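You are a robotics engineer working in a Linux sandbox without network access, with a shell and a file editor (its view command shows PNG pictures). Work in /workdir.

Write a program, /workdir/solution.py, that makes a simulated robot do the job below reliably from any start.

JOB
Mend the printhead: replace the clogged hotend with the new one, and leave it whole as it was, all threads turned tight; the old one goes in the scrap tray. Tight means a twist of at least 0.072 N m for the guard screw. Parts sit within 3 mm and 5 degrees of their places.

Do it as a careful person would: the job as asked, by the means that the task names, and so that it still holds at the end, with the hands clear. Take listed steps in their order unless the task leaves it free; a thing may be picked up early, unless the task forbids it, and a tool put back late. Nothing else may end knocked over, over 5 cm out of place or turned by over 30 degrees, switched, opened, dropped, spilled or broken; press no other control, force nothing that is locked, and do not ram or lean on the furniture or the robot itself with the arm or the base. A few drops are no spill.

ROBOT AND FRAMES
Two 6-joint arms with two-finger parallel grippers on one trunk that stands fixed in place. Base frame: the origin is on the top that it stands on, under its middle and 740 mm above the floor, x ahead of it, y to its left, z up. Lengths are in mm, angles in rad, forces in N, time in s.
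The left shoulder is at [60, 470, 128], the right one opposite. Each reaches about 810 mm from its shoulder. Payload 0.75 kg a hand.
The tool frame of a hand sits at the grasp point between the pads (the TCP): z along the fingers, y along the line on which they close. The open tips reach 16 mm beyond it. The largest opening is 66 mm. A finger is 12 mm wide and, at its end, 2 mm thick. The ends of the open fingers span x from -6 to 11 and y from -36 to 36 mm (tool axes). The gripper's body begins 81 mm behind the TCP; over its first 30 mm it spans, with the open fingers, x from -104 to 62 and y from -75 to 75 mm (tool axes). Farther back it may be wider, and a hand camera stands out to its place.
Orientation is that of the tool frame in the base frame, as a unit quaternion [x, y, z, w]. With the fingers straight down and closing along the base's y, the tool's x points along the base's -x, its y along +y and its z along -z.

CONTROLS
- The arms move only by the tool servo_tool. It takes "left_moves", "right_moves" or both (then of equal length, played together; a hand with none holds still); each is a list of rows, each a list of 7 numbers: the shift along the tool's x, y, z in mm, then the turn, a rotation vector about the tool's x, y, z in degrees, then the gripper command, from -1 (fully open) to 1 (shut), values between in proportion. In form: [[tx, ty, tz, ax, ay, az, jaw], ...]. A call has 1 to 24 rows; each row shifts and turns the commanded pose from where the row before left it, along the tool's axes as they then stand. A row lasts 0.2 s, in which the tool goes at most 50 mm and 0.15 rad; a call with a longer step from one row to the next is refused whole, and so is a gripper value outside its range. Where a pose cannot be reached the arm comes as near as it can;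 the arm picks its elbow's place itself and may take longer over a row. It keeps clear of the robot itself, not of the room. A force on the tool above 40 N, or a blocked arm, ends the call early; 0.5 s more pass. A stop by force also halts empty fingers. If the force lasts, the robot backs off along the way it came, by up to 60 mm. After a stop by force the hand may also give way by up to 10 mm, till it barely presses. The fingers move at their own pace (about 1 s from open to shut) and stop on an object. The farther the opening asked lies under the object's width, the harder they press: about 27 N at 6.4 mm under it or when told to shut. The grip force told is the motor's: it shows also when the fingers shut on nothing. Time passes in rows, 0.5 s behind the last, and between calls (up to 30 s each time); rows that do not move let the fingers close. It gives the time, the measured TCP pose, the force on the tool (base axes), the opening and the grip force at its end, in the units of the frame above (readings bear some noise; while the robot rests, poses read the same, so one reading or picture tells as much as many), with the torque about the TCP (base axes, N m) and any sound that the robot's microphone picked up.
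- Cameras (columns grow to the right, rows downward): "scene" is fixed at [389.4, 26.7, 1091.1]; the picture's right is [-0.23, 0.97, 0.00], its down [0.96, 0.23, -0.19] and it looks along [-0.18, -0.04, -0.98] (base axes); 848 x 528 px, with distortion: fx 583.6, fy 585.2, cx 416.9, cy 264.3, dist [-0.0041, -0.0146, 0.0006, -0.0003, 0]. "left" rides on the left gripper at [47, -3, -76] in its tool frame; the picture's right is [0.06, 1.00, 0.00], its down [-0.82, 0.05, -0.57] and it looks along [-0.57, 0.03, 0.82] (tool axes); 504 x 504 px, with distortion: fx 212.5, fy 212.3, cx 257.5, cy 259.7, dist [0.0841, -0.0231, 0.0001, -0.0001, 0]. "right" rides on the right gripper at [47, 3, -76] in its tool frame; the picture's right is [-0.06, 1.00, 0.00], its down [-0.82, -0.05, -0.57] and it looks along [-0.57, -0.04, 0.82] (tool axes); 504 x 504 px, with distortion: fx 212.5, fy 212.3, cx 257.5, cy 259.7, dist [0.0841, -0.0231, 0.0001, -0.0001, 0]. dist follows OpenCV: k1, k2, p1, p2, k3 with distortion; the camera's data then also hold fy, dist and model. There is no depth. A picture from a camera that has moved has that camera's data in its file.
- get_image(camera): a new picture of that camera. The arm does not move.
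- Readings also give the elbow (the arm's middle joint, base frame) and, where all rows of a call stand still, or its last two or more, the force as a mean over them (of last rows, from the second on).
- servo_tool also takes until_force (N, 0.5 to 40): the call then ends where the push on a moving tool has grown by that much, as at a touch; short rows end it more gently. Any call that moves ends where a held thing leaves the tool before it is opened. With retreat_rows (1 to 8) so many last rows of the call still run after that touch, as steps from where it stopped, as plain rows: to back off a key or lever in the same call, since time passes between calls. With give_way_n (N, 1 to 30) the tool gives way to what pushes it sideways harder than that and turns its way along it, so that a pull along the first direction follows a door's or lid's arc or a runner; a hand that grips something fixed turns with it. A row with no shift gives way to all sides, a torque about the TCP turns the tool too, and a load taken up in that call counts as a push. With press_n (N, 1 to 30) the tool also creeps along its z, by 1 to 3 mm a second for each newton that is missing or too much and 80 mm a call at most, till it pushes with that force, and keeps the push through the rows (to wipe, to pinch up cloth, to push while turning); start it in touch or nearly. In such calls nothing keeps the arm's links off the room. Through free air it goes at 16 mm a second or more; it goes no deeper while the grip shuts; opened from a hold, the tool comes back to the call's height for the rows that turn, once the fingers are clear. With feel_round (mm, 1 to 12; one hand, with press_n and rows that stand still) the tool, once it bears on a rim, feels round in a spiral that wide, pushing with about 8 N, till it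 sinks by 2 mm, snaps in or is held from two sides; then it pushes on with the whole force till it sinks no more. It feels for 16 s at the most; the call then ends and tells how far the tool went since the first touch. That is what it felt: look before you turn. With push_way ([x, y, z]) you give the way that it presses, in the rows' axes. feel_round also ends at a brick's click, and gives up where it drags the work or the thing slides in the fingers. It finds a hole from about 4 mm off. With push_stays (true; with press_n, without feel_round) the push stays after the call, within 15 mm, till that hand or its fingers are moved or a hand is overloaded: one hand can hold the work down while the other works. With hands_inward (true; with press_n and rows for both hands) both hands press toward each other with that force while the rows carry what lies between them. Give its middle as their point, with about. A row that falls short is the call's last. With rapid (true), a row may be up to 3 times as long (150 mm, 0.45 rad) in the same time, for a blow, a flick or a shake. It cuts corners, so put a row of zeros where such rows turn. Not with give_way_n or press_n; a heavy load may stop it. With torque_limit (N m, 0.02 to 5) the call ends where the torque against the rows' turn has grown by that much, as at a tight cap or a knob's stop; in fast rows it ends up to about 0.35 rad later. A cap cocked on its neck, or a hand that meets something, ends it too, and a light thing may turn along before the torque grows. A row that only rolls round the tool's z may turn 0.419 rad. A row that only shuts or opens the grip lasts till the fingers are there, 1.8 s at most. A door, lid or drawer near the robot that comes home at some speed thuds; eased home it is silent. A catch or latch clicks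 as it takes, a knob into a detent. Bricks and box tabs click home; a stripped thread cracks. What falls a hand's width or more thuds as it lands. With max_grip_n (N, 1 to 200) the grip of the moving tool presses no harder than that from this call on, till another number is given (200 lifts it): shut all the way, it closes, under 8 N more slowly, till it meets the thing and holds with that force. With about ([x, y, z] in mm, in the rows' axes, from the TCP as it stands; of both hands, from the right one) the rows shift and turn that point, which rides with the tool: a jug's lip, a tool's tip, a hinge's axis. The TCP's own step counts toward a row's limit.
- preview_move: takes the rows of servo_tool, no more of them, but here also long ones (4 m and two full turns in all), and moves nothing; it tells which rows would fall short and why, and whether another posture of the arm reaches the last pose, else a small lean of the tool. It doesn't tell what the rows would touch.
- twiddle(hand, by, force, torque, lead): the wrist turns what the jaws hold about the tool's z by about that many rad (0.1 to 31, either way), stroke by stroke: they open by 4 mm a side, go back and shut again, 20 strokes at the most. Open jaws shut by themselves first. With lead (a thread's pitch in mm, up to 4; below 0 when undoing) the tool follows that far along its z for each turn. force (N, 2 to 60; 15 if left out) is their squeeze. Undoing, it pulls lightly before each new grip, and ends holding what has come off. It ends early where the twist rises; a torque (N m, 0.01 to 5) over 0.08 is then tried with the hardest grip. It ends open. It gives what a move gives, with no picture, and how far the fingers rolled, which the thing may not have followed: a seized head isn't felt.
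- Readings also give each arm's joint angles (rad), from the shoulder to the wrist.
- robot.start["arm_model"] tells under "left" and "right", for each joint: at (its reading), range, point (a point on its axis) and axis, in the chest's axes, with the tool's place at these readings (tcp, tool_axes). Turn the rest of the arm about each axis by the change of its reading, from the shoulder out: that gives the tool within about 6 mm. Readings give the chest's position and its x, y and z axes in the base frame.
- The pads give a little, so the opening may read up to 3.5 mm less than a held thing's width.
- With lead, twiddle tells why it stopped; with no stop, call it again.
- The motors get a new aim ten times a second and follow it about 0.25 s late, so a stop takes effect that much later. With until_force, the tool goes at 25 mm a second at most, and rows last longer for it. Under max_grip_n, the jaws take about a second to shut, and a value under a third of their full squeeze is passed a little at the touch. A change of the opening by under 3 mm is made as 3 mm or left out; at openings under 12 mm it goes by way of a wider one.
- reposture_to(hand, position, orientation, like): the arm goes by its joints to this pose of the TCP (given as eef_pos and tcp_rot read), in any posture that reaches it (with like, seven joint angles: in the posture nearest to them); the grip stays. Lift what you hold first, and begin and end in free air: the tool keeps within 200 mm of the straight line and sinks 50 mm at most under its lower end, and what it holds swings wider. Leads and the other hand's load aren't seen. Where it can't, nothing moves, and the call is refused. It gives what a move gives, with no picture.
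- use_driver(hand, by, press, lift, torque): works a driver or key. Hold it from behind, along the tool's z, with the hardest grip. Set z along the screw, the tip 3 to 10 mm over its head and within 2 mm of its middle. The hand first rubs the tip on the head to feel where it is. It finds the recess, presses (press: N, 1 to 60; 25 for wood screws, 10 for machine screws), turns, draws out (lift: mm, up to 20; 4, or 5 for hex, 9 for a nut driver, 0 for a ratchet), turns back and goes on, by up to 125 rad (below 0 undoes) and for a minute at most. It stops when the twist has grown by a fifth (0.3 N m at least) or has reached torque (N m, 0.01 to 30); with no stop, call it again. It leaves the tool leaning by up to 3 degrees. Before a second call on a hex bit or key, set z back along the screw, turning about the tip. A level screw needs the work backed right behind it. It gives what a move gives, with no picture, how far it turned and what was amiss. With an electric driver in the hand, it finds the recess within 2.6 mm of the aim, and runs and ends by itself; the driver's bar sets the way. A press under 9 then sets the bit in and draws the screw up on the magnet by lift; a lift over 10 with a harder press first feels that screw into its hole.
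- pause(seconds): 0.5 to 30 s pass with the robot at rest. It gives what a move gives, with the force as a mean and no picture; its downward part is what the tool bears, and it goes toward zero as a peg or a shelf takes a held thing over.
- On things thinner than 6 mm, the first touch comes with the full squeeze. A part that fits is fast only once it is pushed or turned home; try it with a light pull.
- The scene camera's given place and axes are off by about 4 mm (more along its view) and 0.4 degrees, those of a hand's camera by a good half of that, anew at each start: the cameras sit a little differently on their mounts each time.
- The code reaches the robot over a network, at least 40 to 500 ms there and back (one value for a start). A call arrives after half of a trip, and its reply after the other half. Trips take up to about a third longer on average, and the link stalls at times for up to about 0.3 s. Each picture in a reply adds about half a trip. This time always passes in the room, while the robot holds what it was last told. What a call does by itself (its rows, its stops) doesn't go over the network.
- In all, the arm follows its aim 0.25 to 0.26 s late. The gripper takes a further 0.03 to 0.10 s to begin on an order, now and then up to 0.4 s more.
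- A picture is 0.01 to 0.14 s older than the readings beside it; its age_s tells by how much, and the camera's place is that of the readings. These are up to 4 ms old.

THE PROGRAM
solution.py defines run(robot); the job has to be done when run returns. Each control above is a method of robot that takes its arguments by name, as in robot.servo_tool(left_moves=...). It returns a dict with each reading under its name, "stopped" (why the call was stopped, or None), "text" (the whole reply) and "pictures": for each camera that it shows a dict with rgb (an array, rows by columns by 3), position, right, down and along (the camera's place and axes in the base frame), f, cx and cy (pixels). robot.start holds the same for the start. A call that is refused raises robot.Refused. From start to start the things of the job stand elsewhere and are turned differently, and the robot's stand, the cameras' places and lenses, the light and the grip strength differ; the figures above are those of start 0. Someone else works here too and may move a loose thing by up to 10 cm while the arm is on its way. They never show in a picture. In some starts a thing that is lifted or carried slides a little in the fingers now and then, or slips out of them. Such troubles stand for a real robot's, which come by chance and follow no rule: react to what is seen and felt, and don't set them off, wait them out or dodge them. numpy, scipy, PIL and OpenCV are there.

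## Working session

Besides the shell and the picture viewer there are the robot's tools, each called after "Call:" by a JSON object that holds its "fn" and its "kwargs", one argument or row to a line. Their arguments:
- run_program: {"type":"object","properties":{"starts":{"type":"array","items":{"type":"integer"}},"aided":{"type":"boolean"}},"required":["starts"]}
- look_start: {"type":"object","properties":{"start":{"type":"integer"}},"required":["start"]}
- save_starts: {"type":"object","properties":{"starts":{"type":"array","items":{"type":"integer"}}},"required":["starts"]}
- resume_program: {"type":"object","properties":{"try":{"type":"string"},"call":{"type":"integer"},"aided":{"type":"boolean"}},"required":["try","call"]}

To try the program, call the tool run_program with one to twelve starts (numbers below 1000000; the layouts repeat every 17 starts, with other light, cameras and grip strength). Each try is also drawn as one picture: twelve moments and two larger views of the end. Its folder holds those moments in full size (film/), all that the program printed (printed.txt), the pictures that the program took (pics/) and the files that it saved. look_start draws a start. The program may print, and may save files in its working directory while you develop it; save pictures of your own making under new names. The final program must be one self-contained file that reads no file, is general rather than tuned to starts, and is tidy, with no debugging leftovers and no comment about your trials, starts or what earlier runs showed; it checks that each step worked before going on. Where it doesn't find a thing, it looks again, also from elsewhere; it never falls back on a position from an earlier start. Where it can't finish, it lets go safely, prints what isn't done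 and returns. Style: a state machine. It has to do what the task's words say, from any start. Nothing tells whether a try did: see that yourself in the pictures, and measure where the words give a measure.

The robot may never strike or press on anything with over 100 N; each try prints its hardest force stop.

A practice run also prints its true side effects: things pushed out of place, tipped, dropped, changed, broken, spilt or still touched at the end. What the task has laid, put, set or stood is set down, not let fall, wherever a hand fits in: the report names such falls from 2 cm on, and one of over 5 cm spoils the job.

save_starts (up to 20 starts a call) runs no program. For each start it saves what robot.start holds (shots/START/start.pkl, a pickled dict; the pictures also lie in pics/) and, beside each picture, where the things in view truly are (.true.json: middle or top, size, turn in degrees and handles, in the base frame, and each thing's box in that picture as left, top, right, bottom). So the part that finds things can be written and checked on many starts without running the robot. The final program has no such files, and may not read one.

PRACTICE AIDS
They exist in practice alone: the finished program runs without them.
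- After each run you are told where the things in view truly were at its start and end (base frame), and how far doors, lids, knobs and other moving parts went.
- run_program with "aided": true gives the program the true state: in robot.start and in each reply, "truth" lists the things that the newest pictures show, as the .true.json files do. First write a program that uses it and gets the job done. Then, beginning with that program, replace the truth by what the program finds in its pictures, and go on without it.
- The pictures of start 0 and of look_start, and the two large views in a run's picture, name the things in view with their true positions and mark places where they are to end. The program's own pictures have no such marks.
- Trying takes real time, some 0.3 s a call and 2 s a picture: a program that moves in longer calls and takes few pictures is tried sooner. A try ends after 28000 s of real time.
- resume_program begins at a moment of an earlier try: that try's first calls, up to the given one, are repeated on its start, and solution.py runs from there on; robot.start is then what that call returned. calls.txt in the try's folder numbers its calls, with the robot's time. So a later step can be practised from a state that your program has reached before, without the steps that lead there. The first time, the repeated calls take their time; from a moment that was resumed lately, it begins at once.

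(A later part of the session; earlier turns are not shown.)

```bash
cd /workdir; cat src/60_job.py
```

```text
# --------------------------------------------------------------------------- the job

STEPS = ("survey", "calibrate", "unscrew", "guard_off", "duct_off", "clamp_off", "old_out", "scrap", "fetch_new", "new_in",
         "clamp_on", "duct_on", "guard_on", "tighten", "finish")
PAD = shift(-3.8, 0, 0)
NECK, SKIRT = (POST_X, 0, 35), (-29, 0, 52)
BLOCK_TOP, DRIVER_REST, DRIVER_WIDTH, DRIVER_WEIGHT = 70.0, 6.0, 41.3, 4.5
SEATED = (0.4, 0.4, 0.4, 0.005, 0.005, 0.008)
ASKEW = (4, 4, 4, 0.1, 0.1, 0.1)
JOLTED = (0.8, 0.8, 0.15, 0.002, 0.002, 0.015)
FAINT = 0.25
SHY = (-2.5, 0)
HEAD_GLEAM = ((0.35, 0.5), (0.4, 0.15))
HOTEND_LEANS = ((-8, 0), (15, 0), (-25, 0), (-8, 12), (-8, -12), (15, 12), (15, -12), (38, 0), (-38, 0))
RETRY_OFFSETS = ((0, 0), (0, 0), (0.6, 0), (-0.6, 0), (0, 0.7), (0, -0.7), (1.2, 0), (-1.2, 0))


class Part(Thing):
    """A part of the printhead, and how it is handled.

    foot is its lowest height when seated, pinch where the fingertips take it, width what the jaws then read,
    meets how far above its seat it first touches what guides it, guided from where on it finds its seat by itself,
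    and catch where it may catch on the posts.
    """

    def __init__(self, name, shape, foot, pinch, yaw, width, opening, meets, guided, catch=0, leans=((0, 0),)):
        super().__init__(name, shape, -foot)
        self.width, self.opening, self.meets, self.guided, self.catch = width, opening, meets, guided, catch
        self.lift = 66 - foot + 4 * (shape is GUARD)
        uprights = [downward(pinch, (yaw + turn) * DEG) @ shift(0, 0, -TIP) @ PAD for turn in (0, 180)]
        self.grasps = [about(pinch, spin(X, roll * DEG) @ spin(Y, lean * DEG)) @ upright for lean, roll in leans for upright in uprights]


class Screw(Thing):
    def __init__(self, name, side):
        super().__init__(name, SCREW)
        self.seat, self.state, self.height = shift(POST_X, side * POST_Y), "unknown", 0.0

    def stands(self, height, state):
        """Notes how far the screw stands above its tight place in the guard."""
        self.place, self.height, self.state = self.seat @ shift(0, 0, height), height, state
        self.loosen((0.4, 0.4, 0.6, 0.005, 0.005, 0.008))


class Job:
    """The state machine. Each state does one step, checks it, and names the next state."""

    def __init__(self, robot):
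        self.robot = robot
        self.arms = [Arm(robot, "left"), Arm(robot, "right")]
        self.near, self.far = self.arms
        self.near.other, self.far.other = self.far, self.near
        self.nest, self.carriage = Thing("printhead", NEST), Thing("carriage", CARRIAGE)
        self.guard = Part("fan guard", GUARD, 50, (-26, 0, 51), 90, 51, 66, 7, 1.5)
        self.duct = Part("fan duct", DUCT, 10, (-29, 0, 44.4), 90, 44.9, 54, 14, 11, catch=1)
        self.clamp = Part("neck clamp", CLAMP, 29.3, (-7, 0, 35), 90, 12.7, 30, 22, 19, catch=5)
        self.old = Part("clogged hotend", OLD_HOTEND, 12, (-31, 0, 19), 180, 20.8, 38, 7, 4, leans=HOTEND_LEANS)
        self.new = Part("new hotend", NEW_HOTEND, 12, (-31, 0, 19), 180, 20.8, 38, 7, 4, leans=HOTEND_LEANS)
        self.fan = Thing("small fan", FAN)
        self.screws = [Screw("left guard screw", 1), Screw("right guard screw", -1)]
        self.driver, self.block = Thing("electric driver", DRIVER, DRIVER_REST), Thing("tool block", BLOCK)
        self.tray, self.leaflet = Thing("scrap tray", TRAY), Thing("leaflet", LEAFLET)
        self.driver.width = DRIVER_WIDTH
        self.new.grip_play[3] = 0.1
        self.bench = Bench(robot, self.arms, self.nest, [
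            self.nest, self.carriage, self.old, self.new, self.clamp, self.duct, self.fan, self.guard, *self.screws,
            self.driver, self.block, self.tray, self.leaflet])
        self.room = None
        self.bar = self.bar_as_found = self.driver_yaw = None

    def run(self, state="survey"):
        failures = dict.fromkeys(STEPS, 0)
        while state != "done":
            following = self.attempt(getattr(self, state))
            failures[state] += following is None or following != "done" and STEPS.index(following) <= STEPS.index(state)
            if failures[state] > 5:
                return self.give_up(state)
            state = following or state
        print("Done: the new hotend is in, the guard screws are tight, and the clogged hotend lies in the scrap tray.")

    # ---- states

    def survey(self):
        """Lifts both hands, and finds the printhead and what stands in the way."""
        for arm in self.arms:
            arm.hold()
            self.rise(arm)
        self.bench.find(self.nest, shape=PRINTHEAD)
        self.carriage.put(self.nest.pose, self.nest, JOLTED)
        for part in (self.old, self.clamp, self.duct, self.guard):
            part.put(self.nest.pose, self.carriage, SEATED)
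        self.fan.put(self.nest.pose, self.duct, SEATED)
        for screw in self.screws:
            screw.put(self.nest.pose @ screw.seat, self.guard, SEATED)
        self.near, self.far = sorted(self.arms, key=lambda arm: norm(arm.shoulder - self.nest.middle))
        pictures = [self.bench.scene_picture()] + [arm.picture() for arm in self.arms]
        for thing in (self.leaflet, self.block, self.driver, self.tray, self.new):
            self.bench.spot(thing, pictures)
        return "calibrate"

    def calibrate(self):
        """Learns on the printhead what each arm's readings are off by, and then places all things anew."""
        guard = self.guard.middle
        self.near.stand_doubt = np.array([15, 15, 3, 0.003, 0.003, 0.02])
        self.learn_arm(self.near, [[self.near.facing(guard, turn + twist, tilt, distance + more) for more in (0, 40, 90) for twist in (0, -turn / 3)]
                                   for turn, tilt, distance in ((0, 0, 230), (85, 0, 160), (-85, 0, 160), (0, 25, 180))])
        change = self.near.anchor()
        self.bench.scene_change = change @ self.bench.scene_change
        for thing in self.bench.things:
            thing.place = change @ thing.place if thing.on is None else thing.place
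        self.near.stand_doubt = self.far.stand_doubt
        self.bench.travel(self.near, self.bench.perch(self.near))
        guard = self.guard.middle
        self.learn_arm(self.far, [[self.far.facing(guard, turn, tilt, distance) for distance in (210, 250, 300, 360) for turn in turns]
                                  for tilt, turns in ((15, (0, 20, -20)), (38, (0, 15, -15)), (25, (35, -35, 20, -20)))])
        self.look_round()
        return "unscrew"

    def unscrew(self):
        self.work_screws("loose")
        return "guard_off"

    def guard_off(self):
        if self.guard.on is self.carriage:
            self.map_room()
            self.take(self.near, self.guard)
            if not self.draw_off(self.guard):
                for screw in self.screws:
                    screw.state = "unknown"
                return "unscrew"
        self.park(self.guard, self.near)
        return "duct_off"

    def duct_off(self):
        self.remove(self.duct)
        self.park(self.duct, self.near)
        return "clamp_off"

    def clamp_off(self):
        self.remove(self.clamp)
        self.park(self.clamp, self.near)
        return "old_out"

    def old_out(self):
        if self.old.on is self.carriage:
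            self.map_room()
        self.remove(self.old, self.old.grasps[:2])
        if self.old.on is self.near:
            self.hand_over(self.old, self.near, self.far, self.old.grasps)
        return "scrap"

    def scrap(self):
        """Sets the clogged hotend down in the tray, and sees that it lies there."""
        bench, far, old = self.bench, self.far, self.old
        if old.on in (self.carriage, self.near):
            return "old_out"
        if old.on is None and not self.in_tray(old):
            if self.grasp_for(far, old, old.pose, old.grasps) is None:
                self.map_room()
                self.pick_up(self.near, old)
                return "old_out"
            bench.travel(self.near, bench.perch(self.near))
            self.pick_up(far, old)
        if old.on is far:
            self.lay(far, old, self.place_in_tray())
            self.tray.loosen(SPOTTED)
            old.loosen(SPOTTED)
        if self.tray.vague or old.vague:
            bench.visit(self.tray)
            bench.visit(old, least=FAINT)
        if not self.in_tray(old):
            raise Trouble("the clogged hotend does not lie in the tray")
        bench.travel(far, bench.perch(far))
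        return "fetch_new"

    def fetch_new(self):
        """Sees to it that the new hotend lies where the near hand can take it the right way round."""
        new, wanted = self.new, self.new.grasps[:1]
        if new.on is None:
            self.bench.visit(new)
            if self.grasp_for(self.near, new, new.pose, wanted, least=9) is None:
                able = ((arm, new.grasps[:count]) for count, least in ((2, 9), (6, 9), (14, 9), (14, 4), (18, 4)) for arm in (self.near, self.far)
                        if self.grasp_for(arm, new, new.pose, new.grasps[:count], least) is not None)
                self.map_room()
                arm, grasps = next(able, (self.far, new.grasps))
                self.pick_up(arm, new, grasps)
        if new.on in self.arms:
            holder = new.on
            self.hand_over(new, holder, self.near, wanted)
            self.bench.travel(holder, self.bench.perch(holder))
        return "new_in"

    def new_in(self):
        if self.new.on is None and self.grasp_for(self.near, self.new, self.new.pose, self.new.grasps[:1]) is None:
            return "fetch_new"
        self.install(self.new, self.new.grasps[:1])
        return "clamp_on"

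    def clamp_on(self):
        self.install(self.clamp)
        return "duct_on"

    def duct_on(self):
        self.install(self.duct)
        return "guard_on"

    def guard_on(self):
        self.install(self.guard)
        self.inspect_guard()
        return "tighten"

    def tighten(self):
        self.work_screws("tight")
        return "finish"

    def finish(self):
        """Takes the hands clear, and has a last look at the printhead and the tray."""
        self.check_seated(self.guard)
        self.look_round()
        self.scrap()
        for arm in self.arms:
            self.bench.travel(arm, self.bench.perch(arm), FULL_OPENING)
        return "done"

    # ---- getting one's bearings

    def rise(self, arm):
        """Lifts the hand out of whatever it is among, leaning the arm back where it is far out, and takes it to its perch."""
        path = [arm.joints(arm.read)]
        while arm.forward(path[-1])[2, 3] < 330:
            _, wrist, tool = arm.links(path[-1])
            far_out = norm((wrist - arm.shoulder)[:2]) > 260
            path.append(path[-1] - (0, 0.04, 0, 0, 0, 0) if far_out else arm.joints(shift(0, 0, 20) @ tool))
        arm.follow(path, FULL_OPENING)
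        self.bench.travel(arm, self.bench.perch(arm), FULL_OPENING)

    def learn_arm(self, arm, views):
        """Looks at the printhead from one pose out of each list of views."""
        chosen = [poses[0] for poses in (self.bench.choose(arm, ([view] for view in options), good=45, least=20) for options in views) if poses]
        if not any(self.bench.travel(arm, view) and arm.calibrate_camera() for view in chosen):
            raise Trouble(f"the {arm.side} camera does not show its fingers")
        for view in chosen:
            self.bench.travel(arm, view)
            doubt = ((14, 0.07), (6, 0.04), (3, 0.015))[min(len(arm.sightings), 2)]
            self.bench.observe(arm, hand=doubt)
        if len(arm.sightings) < 2:
            raise Trouble(f"the {arm.side} camera does not show the printhead")

    def look_round(self, fallen=()):
        """Takes the hands to their perches, and looks again for all that stands loose on the table.

        A part that has fallen over the printhead, and does not show beside it, is looked for on the carriage.
        """
        bench = self.bench
        perched = [arm for arm in (self.far, self.near)
                   if bench.travel(arm, bench.perch(arm), None if bench.load(arm) else FULL_OPENING, must=False)]
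        pictures = [arm.picture() for arm in perched if not bench.load(arm)] + [bench.scene_picture()]
        if self.leaflet.place is None:
            bench.spot(self.leaflet, pictures)
        loose = [thing for thing in (self.block, self.driver, self.tray, self.guard, self.duct, self.clamp, self.new, self.old)
                 if thing.on is None]
        missing = [thing for thing in loose if not bench.spot(thing, pictures, None if thing.place is None else 150)]
        for thing in loose:
            if thing in fallen and (np.abs(apply(inverse(self.nest.pose), thing.middle)[:2]) < (72, 55)).all():
                frame = level(thing.pose, 0) if thing is self.new and thing not in missing else self.carriage.pose
                thing.put(frame, self.carriage, SEATED if thing is self.old else ASKEW)
            elif thing in missing and thing.vague:
                bench.find(thing)

    def map_room(self):
        """Notes where the table is bare."""
        for arm in self.arms:
            self.bench.travel(arm, self.bench.perch(arm), FULL_OPENING)
        self.room = Room([arm.picture() for arm in self.arms] + [self.bench.scene_picture()])

    # ---- taking and laying parts

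    def grasp_for(self, arm, part, frame, grasps, least=4):
        """The best of the grasps for a part that lies at frame, or None."""
        ignore = [part, arm.other] + [self.nest] * int(part.on is self.carriage)
        options = ([frame @ grasp, shift(0, 0, 45) @ frame @ grasp] for grasp in grasps)
        poses = self.bench.choose(arm, options, 16, least, ignore=ignore, opening=part.opening, table=False, laden=False)
        return poses and inverse(frame) @ poses[0]

    def take(self, arm, part, grasps=None):
        """Shuts the fingers on a part, where it sits or lies."""
        bench, seated = self.bench, part.on is self.carriage
        opening = part.opening + 18 * (seated and part in (self.old, self.new))
        grasps = sorted(grasps or part.grasps, key=lambda grasp: (round(1 + grasp[2, 2], 3), abs(arm.joints(part.pose @ grasp)[5]) > 2.2))
        for _ in range(4):
            grasp = self.grasp_for(arm, part, part.pose, grasps)
            if grasp is None:
                raise Trouble(f"the {arm.side} hand cannot get at the {part.name}")
            bench.travel(arm, shift(0, 0, 45) @ part.pose @ grasp, opening)
            if not seated:
                part.doubt = part.doubt + np.diag(ON_TABLE) ** 2
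            if seated and self.carriage_lifted(arm):
                self.seat_carriage()
            elif seated or bench.sight(arm, part):
                break
        else:
            raise Trouble(f"the {part.name} does not stay in one place")
        on_ground = 4 * (part is self.guard and not seated)
        for _ in range(3):
            arm.move(shift(0, 0, 17) @ part.pose @ grasp, 14)
< truncated lines 308-688 >
...old @ shift(0, 0, -back) for back in (0, 75)] for way in ways)
            poses = bench.choose(far, options, 8, 0, ignore=[driver], opening=FULL_OPENING)
            if not poses:
                raise Trouble("the far hand cannot get at the driver")
            driver.put(poses[0] @ inverse(hold), doubt=(5, 5, 2, 0.03, 0.03, 0.08))
            bench.travel(far, poses[1], FULL_OPENING)
            if bench.sight(far, driver):
                picture = far.picture()
                pad = picture.pixels(apply(driver.pose, grid([0], [-21], (140, 158, 176))))
                if np.median(sample(picture.log, pad) @ GREEN) < 0.3:
                    return
                driver.put(driver.pose @ spin(Z, np.pi / 2))
        raise Trouble("the driver does not stay in one place")

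    def take_driver(self):
        bench, far, driver = self.bench, self.far, self.driver
        if driver.on is far:
            return
        holds = [leaning((0, 0, 146), np.pi / 2, tilt * DEG) for tilt in (36, 40, 44, 48, 52, 56)]
        hold = next((hold for hold in holds if all(far.reaches(self.over(screw, 35) @ hold) for screw in self.screws)), holds[-1])
        self.face_driver(hold)
        far.move(driver.pose @ hold @ shift(0, 0, -38), 14)
        driver.loosen((2, 2, 1.5, 0.02, 0.02, 0.04))
        self.block.put(flat(*apply(driver.pose, (0, 0, 60))[:2], yaw_of(self.block.pose)))
        picture = far.picture()
        if bench.observe(far, driver, self.block, picture=picture)[driver] < 0.5:
            raise Trouble("the driver is gone from before the hand")
        self.read_bar(picture)
        self.bar_as_found = self.bar[1] if self.bar_as_found is None else self.bar_as_found
        yaw = yaw_of(inverse(self.block.pose) @ driver.pose)
        self.driver_yaw = yaw if self.driver_yaw is None else yaw + wrap(2 * (self.driver_yaw - yaw)) / 2
        far.move(driver.pose @ hold, 10, touch=True)
        far.settle(driver.pose @ hold, 0.8, 3)
        if abs(far.grip(0) - driver.width) > 3:
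            far.grip(FULL_OPENING)
            raise Trouble("the fingers did not shut on the driver as they should")
        driver.put(driver.pose, far)
        far.weight, start = DRIVER_WEIGHT, far.pose
        for height, step in ((10, 3), (35, 8), (62, 8), (BLOCK_TOP + 24, 13)):
            far.move(shift(0, 0, height) @ start, step)
        self.check_hold(far, driver)

    def stow_driver(self):
        bench, far, driver, block = self.bench, self.far, self.driver, self.block

        def aim(height, x=0, y=0):
            frames = [block.pose @ spin(Z, self.driver_yaw + turn * DEG) for turn in (0, 20, -20, 180, 90, -90)]
            fitting = (frame for frame in frames
                       if all(far.reaches(frame @ shift(0, 0, z) @ inverse(driver.place)) for z in (0, BLOCK_TOP + 26)))
            return next(fitting, frames[0]) @ shift(x, y, height) @ inverse(driver.place)

        for _ in range(3):
            poses = bench.choose(far, ([aim(BLOCK_TOP + 26, x, y)] for y in (-62, -45) for x in (22, -22)), 14, 0)
            bench.travel(far, poses[0] if poses else aim(BLOCK_TOP + 26))
            self.check_hold(far, driver)
            block.loosen(ON_TABLE)
            if bench.sight(far, block):
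                break
        far.move(aim(BLOCK_TOP + 16), 14)
        tip = driver.place[:3, 3]
        for x, y in ((0, 0), (0, 3.5), (0, -3.5), (3.5, 0), (-3.5, 0), (0, 7), (0, -7)):
            far.move(aim(BLOCK_TOP + 9, x, y), 5)
            far.settle(aim(BLOCK_TOP + 5, x, y), 0.9, 4, tip)
            far.move(aim(BLOCK_TOP - 6, x, y), 3, touch=True)
            if driver.pose[2, 3] < block.pose[2, 3] + BLOCK_TOP - 3:
                break
        else:
            raise Trouble("the driver does not find its hole")
        for height in (BLOCK_TOP - 16, 14, DRIVER_REST - 1):
            far.move(aim(height, x, y), 7 if height > 10 else 3, touch=True)
            if driver.pose[2, 3] > block.pose[2, 3] + height + 6:
                raise Trouble("the driver does not go into its hole")
        far.weight = 0.0
        far.ease()
        far.grip(FULL_OPENING)
        driver.put(level(driver.pose, DRIVER_REST), doubt=(3, 3, 2, 0.03, 0.03, 0.05))
        far.move(far.pose @ shift(0, 0, -75), 14)
        bench.sight(far, driver)

    def set_bar(self, driving):
        """Pinches the bar's end in with the near hand, while the far hand holds the driver out to it."""
        bench, near, far, driver = self.bench, self.near, self.far, self.driver
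        if self.bar[1] == driving:
            return
        side = -self.bar[0] if driving else self.bar[0]
        pinch = leaning((3 * side, -5, 109), -np.pi / 2, 70 * DEG) @ spin(Z, -side * 14 * DEG) @ shift(0, 0, -TIP) @ PAD
        yaw = far.heading(near.shoulder) - np.pi / 2
        stations = [flat(x, y, yaw, z) @ spin(X, 15 * DEG) @ shift(0, 0, -102)
                    for z in (260, 300) for x in (170, 140, 210, 250) for y in (0, 40, -40)]
        near_gap = bench.clearance(near, [far], FULL_OPENING)
        fitting = [station for station in stations
                   if all(near.reaches(tool) and near_gap(near.joints(tool)) > MARGIN for tool in (station @ pinch, station @ pinch @ shift(0, 0, -70)))]
        bench.travel(near, bench.perch(near), FULL_OPENING)
        poses = bench.choose(far, ([station @ inverse(driver.place)] for station in fitting))
        if not poses:
            raise Trouble("no room to switch the driver")
        bench.travel(far, poses[0])
        self.check_hold(far, driver)
        bench.travel(near, driver.pose @ pinch @ shift(0, 0, -70), meet=True)
        for back, doubt in ((32, (5, 5, 5, 0.03, 0.03, 0.03)), (0, (2, 2, 2, 0.02, 0.02, 0.02))):
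            driver.loosen(doubt)
            if bench.observe(near, driver)[driver] < 0.45:
                raise Trouble("the near camera does not show the driver")
            near.move(driver.pose @ pinch @ shift(0, 0, -back), 10)
        near.move(driver.pose @ pinch)
        with contextlib.suppress(Trouble):  # a bar that snaps over may be reported as a lost hold
            for force in (8, 18, 32):
                if near.grip(0, max_grip_n=force) < 47.5 or "click" in near.heard:
                    break
        near.grip(FULL_OPENING, max_grip_n=200)
        near.move(near.pose @ shift(0, 0, -70), 14)
        driver.loosen(IN_HAND)
        picture = near.picture()
        bench.observe(near, driver, picture=picture)
        self.read_bar(picture)
        bench.travel(near, bench.perch(near), meet=True)
        self.check_hold(far, driver)
        if self.bar[1] != driving:
            raise Trouble("the driver's bar did not switch")

    def turn_screw(self, screw, wanted):
        """Sets the bit into a screw under the eyes of both hands, and pushes, which makes the driver run."""
        bench, near, far, driver = self.bench, self.near, self.far, self.driver
        hovers = ([self.over(screw, 24, turn * DEG) @ inverse(driver.place)] for turn in (0, 10, -10, 20, -20))
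        poses = bench.choose(far, hovers, ignore=[self.nest, near])
        if not poses:
            self.stow_driver()
            raise Trouble(f"the driver does not reach the {screw.name}")
        turn = yaw_of(poses[0] @ driver.place) - yaw_of(self.over(screw, 0))

        def aim(height):
            return self.over(screw, height, turn) @ inverse(driver.place)

        def watch(view):
            bench.travel(near, view, FULL_OPENING, meet=True)
            if bench.observe(near, driver, screw)[driver] < 0.45:
                raise Trouble("the near camera does not show the bit")

        bench.travel(far, poses[0])
        self.check_hold(far, driver)
        far.move(aim(12), 6)
        pairs = ([near.facing(screw.middle, side + swing, tilt, distance, 33) for side in (40, -40)]
                 for swing in (0, 20, -20, 40, -40) for distance in (235, 265) for tilt in (22, 12))
        views = bench.choose(near, pairs, 18, 8)
        if not views:
            raise Trouble(f"no clear view of the {screw.name}")
        for _ in range(5):
            views.sort(key=lambda view: norm(view[:3, 3] - near.pose[:3, 3]))
            driver.loosen((2, 2, 2, 0.01, 0.01, 0.01))
            watch(views[0])
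            watch(views[1])
            done = self.set_bit(screw, aim) and self.run_driver(wanted)
            self.draw_bit()
            if done:
                screw.stands(0 if wanted == "tight" else THREAD, wanted)
            else:
                screw.loosen((0.5, 0.5, 2, 0.003, 0.003, 0.003))
            far.move(aim(24 if done else 14), 6)
            self.check_hold(far, driver)
            if done:
                return
        self.stow_driver()
        raise Trouble(f"the {screw.name} does not turn {wanted}")

    @property
    def bit_height(self):
        """How far the bit's tip is above where it stands in a tight screw."""
        return apply(inverse(self.carriage.pose), self.driver.pose[:3, 3])[2] - HEAD_TOP + RECESS

    def set_bit(self, screw, aim):
        """Lowers the bit lightly onto a screw. Tells whether it came to stand in the recess."""
        far, driver = self.far, self.driver
        for within in (1.2, 0.8):
            far.settle(aim(4), within, 3, driver.place[:3, 3])
            self.bench.observe(self.near, driver)
        far.nudge(-3 * Z, -6 * Z, -9 * Z)
        miss = driver.pose[:3, 3] - screw.middle
        return norm(miss[:2]) < 3.6 and -RECESS - 3 < miss[2] < 1.5

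    def run_driver(self, wanted):
        """Pushes on the driver, which makes it run, till its clutch clicks or the screw has risen out of its thread."""
        start, heights = self.driver.pose[:2, 3], []
        for _ in self.far.press([4, 8] + [13] * 16):
            heights.append(self.bit_height)
            if norm(self.driver.pose[:2, 3] - start) > 4:
                break
            if wanted == "tight" and "click" in self.far.heard:
                return heights[-1] < THREAD / 2
            if wanted == "loose" and len(heights) > 7 and heights[-1] - heights[-4] < 0.4:
                return heights[-1] > THREAD / 2 or heights[-1] - min(heights) > 0.8 * THREAD
        return False

    def draw_bit(self):
        """Lifts the bit out of the recess, turning it to and fro so that it does not take the carriage along."""
        far, start, tip = self.far, self.far.pose, self.driver.pose[:3, 3]
        for swing in (2.5, 4, 6):
            steps = [(0, swing), (0, swing), (1, 0.5), (2, swing), (3, 0.5), (4, swing), (4.5, swing / 2), (4.5, swing / 2)]
            far.follow([far.joints(far.reading_for(shift(0, 0, up) @ about(tip, spin(Z, turn * DEG)) @ start))
                        for up, turn in steps], touch=True)
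            if not self.carriage_lifted(self.near, self.driver):
                return
        raise Trouble("the bit sticks in the screw")

    def inspect_guard(self):
        """Looks from two sides whether the guard lies flat, and how far each screw's head stands above its tight place."""
        bench, near, guard = self.bench, self.near, self.guard
        between = apply(guard.pose, (POST_X - 10, 0, HEAD_TOP))
        views = bench.choose(near, ([near.facing(between, swing + side, tilt, distance) for side in (40, -40)]
                                    for distance in (140, 165) for tilt in (28, 18) for swing in (0, 25, -25)))
        if not views:
            raise Trouble("no clear view of the screws")
        guard.put(self.carriage.pose, self.carriage, (1, 1, 1.5, 0.05, 0.05, 0.02))
        for screw in self.screws:
            screw.put(self.carriage.pose @ screw.seat @ shift(0, 0, THREAD / 2), self.carriage, (0.3, 0.3, 2.5, 0.002, 0.002, 0.002))
        shares = []
        for view in views:
            bench.travel(near, view, FULL_OPENING)
            shares.append(bench.observe(near, guard, *self.screws))
        gap, heights = self.guard_gap(), [screw.place[2, 3] for screw in self.screws]
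        guard.put(self.carriage.pose, self.carriage, SEATED)
        for screw, height in zip(self.screws, heights):
            screw.on = guard
            contradicts = height > 2.6 if screw.state == "tight" else height < 1.6
            screw.stands(height, "unknown" if contradicts else screw.state)
        for thing in (guard, *self.screws):
            if max(share[thing] for share in shares) < 0.45:
                raise Trouble(f"the {thing.name} is not to be seen in its place")
        if gap > 2.3:
            raise Trouble("the fan guard does not lie flat")

    # ---- when a step fails

    def recover(self):
        """Notes what the hands have lost, takes them clear, and looks at everything anew."""
        fallen = []
        for arm in self.arms:
            arm.ease()
            for thing in [thing for thing in self.bench.things if thing.on is arm]:
                if arm.opening < thing.width - 4:
                    thing.put(level(thing.pose, thing.rest), doubt=SPOTTED)
                    fallen.append(thing)
                    arm.weight = 0.0
                elif isinstance(thing, Part) and self.on_guides(thing):
                    self.let_go(arm, thing, self.carriage.pose, self.carriage)
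        for arm in (self.near, self.far):
            self.back_off(arm)
        self.look_round(fallen)

    def on_guides(self, part):
        place = apply(inverse(self.carriage.pose) @ part.pose, NECK) - NECK
        return norm(place[:2]) < 2.5 and place[2] < part.guided

    def back_off(self, arm):
        """Draws a hand out from among things: an empty one backward, a laden one upward."""
        laden = bool(self.bench.load(arm))
        gap = self.bench.clearance(arm)
        if not laden:
            arm.grip(np.clip(arm.opening + 14, 30, FULL_OPENING), max_grip_n=200)
        for _ in range(4):
            target = shift(0, 0, 25) @ arm.pose if laden else arm.pose @ shift(0, 0, -25)
            if gap(arm.joints(arm.pose)) > 12 or not arm.reaches(target):
                break
            arm.move(target, 7, touch=True)

    def give_up(self, state):
        """Puts down what the hands hold, takes them clear, and tells what is left to do."""
        for arm in self.arms:
            for thing in [thing for thing in self.bench.things if thing.on is arm]:
                for _ in range(3):
                    if thing.on is arm:
                        self.attempt(self.stow_driver if thing is self.driver else lambda: self.park(thing, arm))
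            self.attempt(lambda: self.bench.travel(arm, self.bench.perch(arm)))
        print("Not done:", ", ".join(STEPS[STEPS.index(state):]))

    def attempt(self, step):
        """Gives what a step gives; if it fails, says why and recovers as far as that goes."""
        for action in (step, self.recover, self.recover):
            try:
                return action()
            except (Trouble, self.robot.Refused) as trouble:
                print("Trouble:", trouble)


def run(robot):
    Job(robot).run()
```

```bash
cd /workdir; sed -n 305,500p src/60_job.py
```

```text
        on_ground = 4 * (part is self.guard and not seated)
        for _ in range(3):
            arm.move(shift(0, 0, 17) @ part.pose @ grasp, 14)
            if not seated:
                part.loosen((1.5, 1.5, 1, 0.006, 0.006, 0.03))
            if bench.observe(arm, part)[part] < 0.45 and not seated:
                raise Trouble(f"the {part.name} is gone from under the hand")
            if not seated:
                part.place[2, 3] = max(part.place[2, 3], part.rest - 1.5)
            arm.settle(shift(0, 0, on_ground) @ part.pose @ grasp, 1.2 if on_ground else 0.7, 5, (0, 0, TIP))
            if on_ground:
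                arm.nudge(-2 * Z, -4 * Z)
            if abs(arm.grip(0) - part.width) < 2.5:
                return part.put(part.pose, arm, part.grip_play * IN_HAND)
            arm.grip(opening)
        if not seated:
            part.loosen(SPOTTED)
        raise Trouble(f"the fingers did not shut on the {part.name} as they should")

    def pick_up(self, arm, part, grasps=None):
        self.take(arm, part, grasps)
        arm.move(shift(0, 0, 35) @ arm.pose, 12)
        self.check_hold(arm, part)

    def check_hold(self, arm, thing):
        """Makes sure that a thing is still in the fingers, and sees how it lies there now."""
        if arm.opening < thing.width - 4:
            raise Trouble(f"the {thing.name} has slipped from the fingers")
        if thing is self.old:
            return
        picture, before, fits = arm.picture(), thing.place, []
        for doubt in (IN_HAND, (5, 5, 5, 0.15, 0.15, 0.15)):
            thing.put(arm.pose @ before, arm, thing.grip_play * doubt)
            share = self.bench.observe(arm, thing, picture=picture)[thing]
            fits.append((share - 0.08 * len(fits), thing.place, thing.doubt))
            if share > 0.7:
                break
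        _, thing.place, thing.doubt = max(fits, key=lambda fit: fit[0])

    def raised(self, part):
        """How far a part is above its seat, in line with the posts."""
        return apply(inverse(self.carriage.pose) @ part.pose, NECK)[2] - NECK[2]

    def carriage_lifted(self, arm, *subjects):
        """Tells, by a look, whether the carriage has come up out of its nest."""
        carriage = self.carriage
        carriage.place = level(carriage.place, 0)
        carriage.loosen((0.8, 0.8, 1.5, 0.025, 0.025, 0.015))
        self.bench.observe(arm, *subjects)
        if carriage.place[2, 3] > 1.5 or tilt_of(carriage.place) > 0.025:
            return True
        carriage.place = level(carriage.place, 0)
        carriage.loosen(JOLTED)
        return False

    def seat_carriage(self):
        """Takes the carriage by its motor, and draws it off the nest's rim so that it sinks back."""
        arm, carriage = self.near, self.carriage
        grasps = [downward((56, 0, 31), yaw) @ shift(0, 0, -TIP) @ PAD for yaw in (0, np.pi)]
        poses = self.bench.choose(arm, ([shift(0, 0, up) @ carriage.pose @ grasp for up in (0, 45)] for grasp in grasps),
                                  ignore=[self.nest], opening=FULL_OPENING, table=False)
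        if not poses:
            raise Trouble("the near hand cannot get at the motor")
        grasp = inverse(carriage.pose) @ poses[0]
        self.bench.travel(arm, poses[1], FULL_OPENING)
        if not self.carriage_lifted(arm):
            return
        arm.move(shift(0, 0, 17) @ carriage.pose @ grasp, 14)
        arm.settle(carriage.pose @ grasp, 1.0, 3)
        arm.grip(0)
        held = inverse(carriage.pose) @ arm.pose
        rounds = [shift(radius * np.cos(angle), radius * np.sin(angle), height) for radius, angle, height
                  in zip(np.linspace(4, 0, 17), np.arange(17) * np.pi / 4, np.linspace(7, 0, 17))]
        arm.follow([arm.joints(arm.reading_for(self.nest.pose @ step @ held)) for step in rounds], touch=True)
        arm.ease()
        arm.grip(FULL_OPENING)
        arm.move(shift(0, 0, 45) @ arm.pose, 12)
        carriage.place = np.eye(4)

    def draw_off(self, part):
        """Lifts a part that the fingers hold off the carriage, swaying it where it catches. If it won't come, lets go."""
        arm, start = self.near, self.near.pose
        posts, axes = apply(self.carriage.pose, (POST_X, 0, 42)), self.carriage.pose[:3, :3]
        height = part.catch + 4.5

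        def lag():
            return start[2, 3] + height - arm.pose[2, 3]

        def sway():
            heights = np.minimum(height + np.linspace(-lag(), lag(), 14), height)
            tilts = [3 * DEG * axes @ (np.sin(angle), np.cos(angle), 0) for angle in np.arange(14) * np.pi / 4]
            arm.follow([arm.joints(arm.reading_for(shift(0, 0, up) @ about(posts, pose(turn=tilt)) @ start))
                        for up, tilt in [*zip(heights, tilts), *[(height, 0 * Z)] * 2]], touch=True)

        while height < part.meets + 9:
            if not part.catch or height > part.catch + 5:
                arm.move(shift(0, 0, height) @ start, 2.5, touch=True)
            for _ in range(3):
                if part.catch and lag() > 2.3:
                    sway()
            if (lag() > 2.3 or height > part.meets + 4) and self.carriage_lifted(arm, part):
                arm.move(shift(0, 0, 1) @ start, 3, touch=True)
                self.let_go(arm, part, self.carriage.pose, self.carriage)
                return False
            height += 2.5 if lag() > 2.3 else 4.5
        arm.move(shift(0, 0, part.lift) @ start, 8)
        self.check_hold(arm, part)
        return True

    def remove(self, part, grasps=None):
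        """Takes a part off the carriage, with a fresh grip as often as it binds."""
        for _ in range(6):
            if part.on is not self.carriage:
                return
            self.take(self.near, part, grasps)
            self.draw_off(part)
        if part.on is self.carriage:
            raise Trouble(f"the {part.name} does not come off")

    def let_go(self, arm, part, frame, on=None):
        arm.ease()
        arm.grip(part.opening)
        part.put(frame, on, SEATED if on is self.carriage else ON_TABLE)
        arm.move(shift(0, 0, 45) @ arm.pose, 12)

    def lay(self, arm, part, frame):
        """Sets a part down at a level pose, feeling for the ground."""
        def aim(height):
            return shift(0, 0, height) @ frame @ inverse(part.place)

        self.bench.travel(arm, aim(45))
        self.check_hold(arm, part)
        arm.move(aim(7), 13)
        for height in (-1, -3.5, -6):
            before = arm.pose[2, 3]
            arm.move(aim(height), 2.5, touch=True)
            if arm.pose[2, 3] - aim(height)[2, 3] > 1.8 or before - arm.pose[2, 3] < 0.7:
                break
        if arm.pose[2, 3] - aim(0)[2, 3] > 8:
            raise Trouble(f"something is in the way under the {part.name}")
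        self.let_go(arm, part, level(part.pose, frame[2, 3]))

    def free_spot(self, arm, part, towards, yaws, suits=lambda frame: True):
        """A place on the bare table, as near to a point as may be, for the part that a hand holds."""
        fingers = np.array([(0, side * (part.opening / 2 + 8), TIP) for side in (1, -1)])
        footprint = np.vstack([part.shape.points, apply(inverse(part.place), fingers)])
        waiting = [thing.middle[:2] for thing in (self.new, self.old) if thing.on is None]
        cells = grid(np.arange(-150, 450, 15), np.arange(-420, 421, 15))
        cells = cells[self.room(cells) > 14]

        def options():
            for cell in cells[np.argsort(np.linalg.norm(cells - towards, axis=1))][:500]:
                for yaw in yaws:
                    frame = flat(*cell, yaw, part.rest) @ shift(-part.grasps[0][0, 3])
                    points = apply(frame, footprint)
                    if self.room(points).min() > 13 and all(np.linalg.norm(points[:, :2] - other, axis=1).min() > 75 for other in waiting):
                        poses = [shift(0, 0, up) @ frame @ inverse(part.place) for up in (0, 50)]
                        if all(map(arm.reaches, poses)) and suits(frame):
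                            yield poses

        poses = self.bench.choose(arm, options(), 26, 8, opening=part.opening, table=False)
        if not poses:
            raise Trouble(f"no room on the table for the {part.name}")
        return poses[0] @ part.place

    def park(self, part, arm):
        """Lays the part that a hand holds on the table, on that hand's side of the printhead."""
        if part.on is arm:
            side = unit(arm.shoulder[:2] - self.nest.middle[:2])
            yaws = yaw_of(self.nest.pose) + np.array([0, 45, -45, 90, -90]) * DEG
            self.lay(arm, part, self.free_spot(arm, part, apply(self.nest.pose, GUARD.mark)[:2] + 130 * side, yaws))
            self.bench.sight(arm, part)

    def hand_over(self, part, giver, taker, grasps):
        """Lays a hotend down where the taker can get at it by one of the grasps."""
        def suits(frame):
            return self.grasp_for(taker, part, frame, grasps, least=14) is not None

        yaws = yaw_of(part.pose) + np.array([0, 45, -45, 90, -90, 135, -135, 180]) * DEG
        self.lay(giver, part, self.free_spot(giver, part, (self.nest.middle[0], 0), yaws, suits))
        self.bench.sight(giver, part)

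    def in_tray(self, hotend):
        ends = apply(inverse(self.tray.pose) @ hotend.pose, [(-62, 0, 23), (-2, 0, 23)])
        return (np.abs(ends[:, :2]) < (62, 52)).all()

    def place_in_tray(self):
        """Brings the clogged hotend over the tray, wherever that now stands, and gives the pose for it there."""
        bench, far, old = self.bench, self.far, self.old
        for _ in range(4):
            frames = (self.tray.pose @ flat(x, y, yaw * DEG, 4 + old.rest) @ shift(32)
                      for x, y in ((0, 0), (12, 0), (-12, 0), (0, 8), (0, -8)) for yaw in range(0, 360, 30))
            options = sorted(([shift(0, 0, up) @ frame @ inverse(old.place) for up in (0, 70)] for frame in frames),
                             key=lambda poses: abs(far.joints(poses[0])[5]) // 0.9)
            poses = bench.choose(far, options, opening=old.opening, ignore=[self.tray], table=False)
            if not poses:
```

```bash
cd /workdir; sed -n 500,692p src/60_job.py
```

```text
            if not poses:
                raise Trouble("no way into the scrap tray")
            bench.travel(far, poses[1])
            self.tray.doubt = self.tray.doubt + np.diag(ON_TABLE) ** 2
            if bench.sight(far, self.tray):
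                return poses[0] @ old.place
        raise Trouble("the scrap tray does not stay in one place")

    # ---- putting parts in

    def install(self, part, grasps=None):
        """Takes a part from the table, or off again if it sits askew, and lowers it onto its seat."""
        arm = self.near
        self.remove(part, grasps)
        if part.on is not arm:
            self.pick_up(arm, part, grasps)
        self.bench.travel(arm, self.above_seat(part, part.lift + 6))
        self.check_hold(arm, part)
        if part is self.guard:
            self.land_guard()
        else:
            self.land(part)
        self.let_go(arm, part, self.carriage.pose, self.carriage)
        self.check_seated(part)

    def above_seat(self, part, height, offset=SHY):
        """The hand's pose that has a part so high over its seat."""
        return self.carriage.pose @ shift(*offset, height) @ inverse(part.place)

    def come_down(self, part, target, within, tries):
        self.near.settle(target, within, tries, apply(part.place, NECK), self.carriage.pose[:3, :3] @ (*SHY, 10))

    def land(self, part):
        self.near.move(self.above_seat(part, part.meets + 7), 10)
        for offset in np.subtract(RETRY_OFFSETS, (0.9 * (part is self.new), 0)):
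            self.check_hold(self.near, part)
            self.come_down(part, self.above_seat(part, part.meets + 2, offset), 0.5, 4)
            if self.lower(part) < part.guided:
                return
            self.near.move(self.above_seat(part, part.meets + 4, offset), 4)
        raise Trouble(f"the {part.name} does not find its seat")

    def screw_misses(self):
        """How far, by a look, the screws in the held guard are off their posts: first the one under the camera."""
        guard, side = self.guard, int(np.sign(self.guard.place[0, 1]))
        guard.loosen((0.4, 0.4, 0.4, 0.008, 0.008, 0.008))
        proud = shift(0, 0, max(0, THREAD - self.raised(guard)))
        screws = self.screws[::side]
        for screw in screws:
            screw.put(guard.pose @ screw.seat @ proud, guard, (1.3, 1.3, 0.1, 0.002, 0.002, 0.002))
        shares = self.bench.observe(self.near, guard, *screws)
        misses = np.array([apply(inverse(self.carriage.pose), screw.middle)[:2] - screw.seat[:2, 3] for screw in screws])
        misses[[shares[screw] < 0.45 for screw in screws]] = 9
        return misses - np.multiply(HEAD_GLEAM, (1, side))

    def screws_in_posts(self, leeway=1.25):
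        first, second = self.screw_misses()
        return norm(first) < leeway and norm(second - first) < leeway

    def land_guard(self):
        """Lowers the screws into their posts, and then the guard over the fan.

        A screw that has missed is drawn straight up again before it has room to topple.
        """
        arm, guard = self.near, self.guard
        for side, offset in zip(itertools.cycle((1, -1)), RETRY_OFFSETS):
            if self.raised(guard) > guard.meets:
                self.aim_screws(offset)
            for height, leeway in ((guard.meets - 1.2, 1.6), (THREAD + 0.6, 1.25)):
                for _ in range(5):
                    if self.raised(guard) > height + 0.4:
                        arm.dip(min(1.2, self.raised(guard) - height))
                if not self.screws_in_posts(leeway):
                    arm.dip(self.raised(guard) - guard.meets - 4, 6)
                    break
            else:
                self.land_skirt(side)
                if self.guard_gap() < 2:
                    return
        raise Trouble("the fan guard does not find its seat")

    def aim_screws(self, offset):
        """The screws hang loosely in the guard, so it is they that are brought over the posts."""
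        arm, guard, carriage = self.near, self.guard, self.carriage
        arm.move(shift(0, 0, max(0, guard.meets + 9 - self.raised(guard))) @ arm.pose, 3)
        arm.move(self.above_seat(guard, guard.lift, (-26, 0)), 10)
        carriage.loosen(JOLTED)
        self.check_hold(arm, guard)
        arm.move(self.above_seat(guard, guard.meets + 10), 10)
        self.come_down(guard, self.above_seat(guard, guard.meets + 5, (0, 0)), 1.0, 3)
        wanted, aims = np.array(offset) - (arm.dip_drift(2.3) @ carriage.pose[:3, :3])[:2], []
        for attempt in range(7):
            misses = self.screw_misses() - wanted
            if np.abs(misses).max() > 6:
                raise Trouble("a screw does not hang in the guard")
            askew = np.sign(guard.place[0, 1]) * (misses[0, 0] - misses[1, 0])
            if attempt and norm(misses.mean(0)) + max(0, abs(askew) / 2 - 0.3) < 0.3 + 0.06 * attempt:
                break
            now = inverse(carriage.pose) @ guard.pose
            aims.append([*apply(now, (POST_X, 0, HEAD_TOP))[:2] - (POST_X, 0) - misses.mean(0), yaw_of(now) + 0.7 * askew / (2 * POST_Y)])
            x, y, yaw = np.mean(aims, 0)
            aim = carriage.pose @ shift(x, y, guard.meets + 2.3) @ about(NECK, spin(Z, yaw))
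            self.come_down(guard, aim @ inverse(guard.place), 0.45, 4)

    def land_skirt(self, side):
        """Dips a corner of the guard's skirt beside the loose fan, draws it against the fan, and lowers the rest."""
        arm, guard = self.near, self.guard
        corner, axis = np.array([1, side, 0]), unit(np.array([-0.6 * side, 1, 0]))
        for height, out, dip in ((5.4, 1.5, 0), (5.0, 1.5, 5), (4.8, -1.5, 5), (2.5, -1.5, 1), (-1, 0, 0)):
            tilted = shift(*(out * corner + height * Z)) @ about(SKIRT, spin(axis, dip * DEG))
            arm.move(self.carriage.pose @ tilted @ inverse(guard.place), 2.5, touch=True)
        self.check_hold(arm, guard)

    def guard_gap(self):
        """How far the guard's highest corner is above its seat."""
        return apply(inverse(self.carriage.pose) @ self.guard.pose, grid((-50, -8), (-21, 21), [0]))[:, 2].max()

    def lower(self, part):
        """Lowers a part from just above its guides for as long as it sinks. Gives how high it is left.

        The hotend comes down a little short of its place, and slides on till its groove drops over the saddle.
        """
        arm, height = self.near, part.meets
        arm.nudge(-2.5 * Z, -5.5 * Z)
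        for _ in range(4):
            if part is self.new and self.raised(part) > 5:
                arm.nudge(0.7 * self.carriage.pose[:3, 0])
        for _ in range(3):
            if part is not self.new:
                arm.feel(3, 5)
            self.check_hold(arm, part)
            height, before = self.raised(part), height
            if height < 1 or before - height < 1.5:
                break
            if part is self.new:
                arm.nudge(*np.linspace(0, -(height + 1) * Z, 3)[1:])
        return height

    def check_seated(self, part):
        for _ in range(3):
            part.put(self.carriage.pose, self.carriage, (1, 1, 2.5, 0.03, 0.03, 0.02))
            if not self.carriage_lifted(self.near, part):
                break
            view = self.near.pose
            self.seat_carriage()
            self.bench.travel(self.near, view)
        share = self.bench.observe(self.near, part)[part]
        if share < 0.55 or self.raised(part) > 1.8 + 1.4 * (part is self.clamp) or tilt_of(part.place) > 3 * DEG:
            raise Trouble(f"the {part.name} does not sit right")
        part.put(self.carriage.pose, self.carriage, SEATED)

    # ---- the electric driver

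    def work_screws(self, wanted):
        if any(screw.state != wanted for screw in self.screws):
            self.take_driver()
            self.set_bar(wanted == "tight")
            for screw in sorted(self.screws, key=lambda screw: norm(screw.middle - self.far.shoulder)):
                if screw.state != wanted:
                    self.turn_screw(screw, wanted)
        if self.driver.on is self.far:
            self.set_bar(self.bar_as_found)
            self.stow_driver()
        self.inspect_guard()
        for screw in self.screws:
            if screw.state != wanted:
                raise Trouble(f"the {screw.name} is not {wanted} yet")

    def over(self, screw, height, turn=0.0):
        """The driver's pose with its tip so high over a screw's head."""
        point = screw.middle + Z * height
        return flat(*point[:2], self.far.heading(point) - np.pi / 2 + turn, point[2])

    def read_bar(self, picture):
        """Sees toward which side the bar's red end points, and whether it sticks out."""
        frame = inverse(picture.camera) @ self.driver.pose
        bars = list(itertools.product((1, -1), (False, True)))
        nudged = [frame @ shift(x, 0, z) for x in (0, -1, 1) for z in (0, -1, 1)]
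        self.bar = max(bars, key=lambda bar: contrast(picture, bar_shape(*bar), nudged, 1.6).max())

    def face_driver(self, hold):
        """Brings the far hand before one of the two black pads of the driver's square body."""
        bench, far, driver = self.bench, self.far, self.driver
        if driver.vague:
            driver.put(self.block.pose @ shift(0, 0, DRIVER_REST), doubt=SPOTTED)
        for _ in range(4):
            ways = [way for way in (driver.pose, driver.pose @ spin(Z, np.pi)) if far.reaches(way @ shift(0, 0, BLOCK_TOP + 24) @ hold)]
            ways.sort(key=lambda way: -way[:2, 1] @ (driver.middle - far.shoulder)[:2])
            options = ([way @ hold @ shift(0, 0, -back) for back in (0, 75)] for way in ways)
            poses = bench.choose(far, options, 8, 0, ignore=[driver], opening=FULL_OPENING)
            if not poses:
                raise Trouble("the far hand cannot get at the driver")
            driver.put(poses[0] @ inverse(hold), doubt=(5, 5, 2, 0.03, 0.03, 0.08))
```

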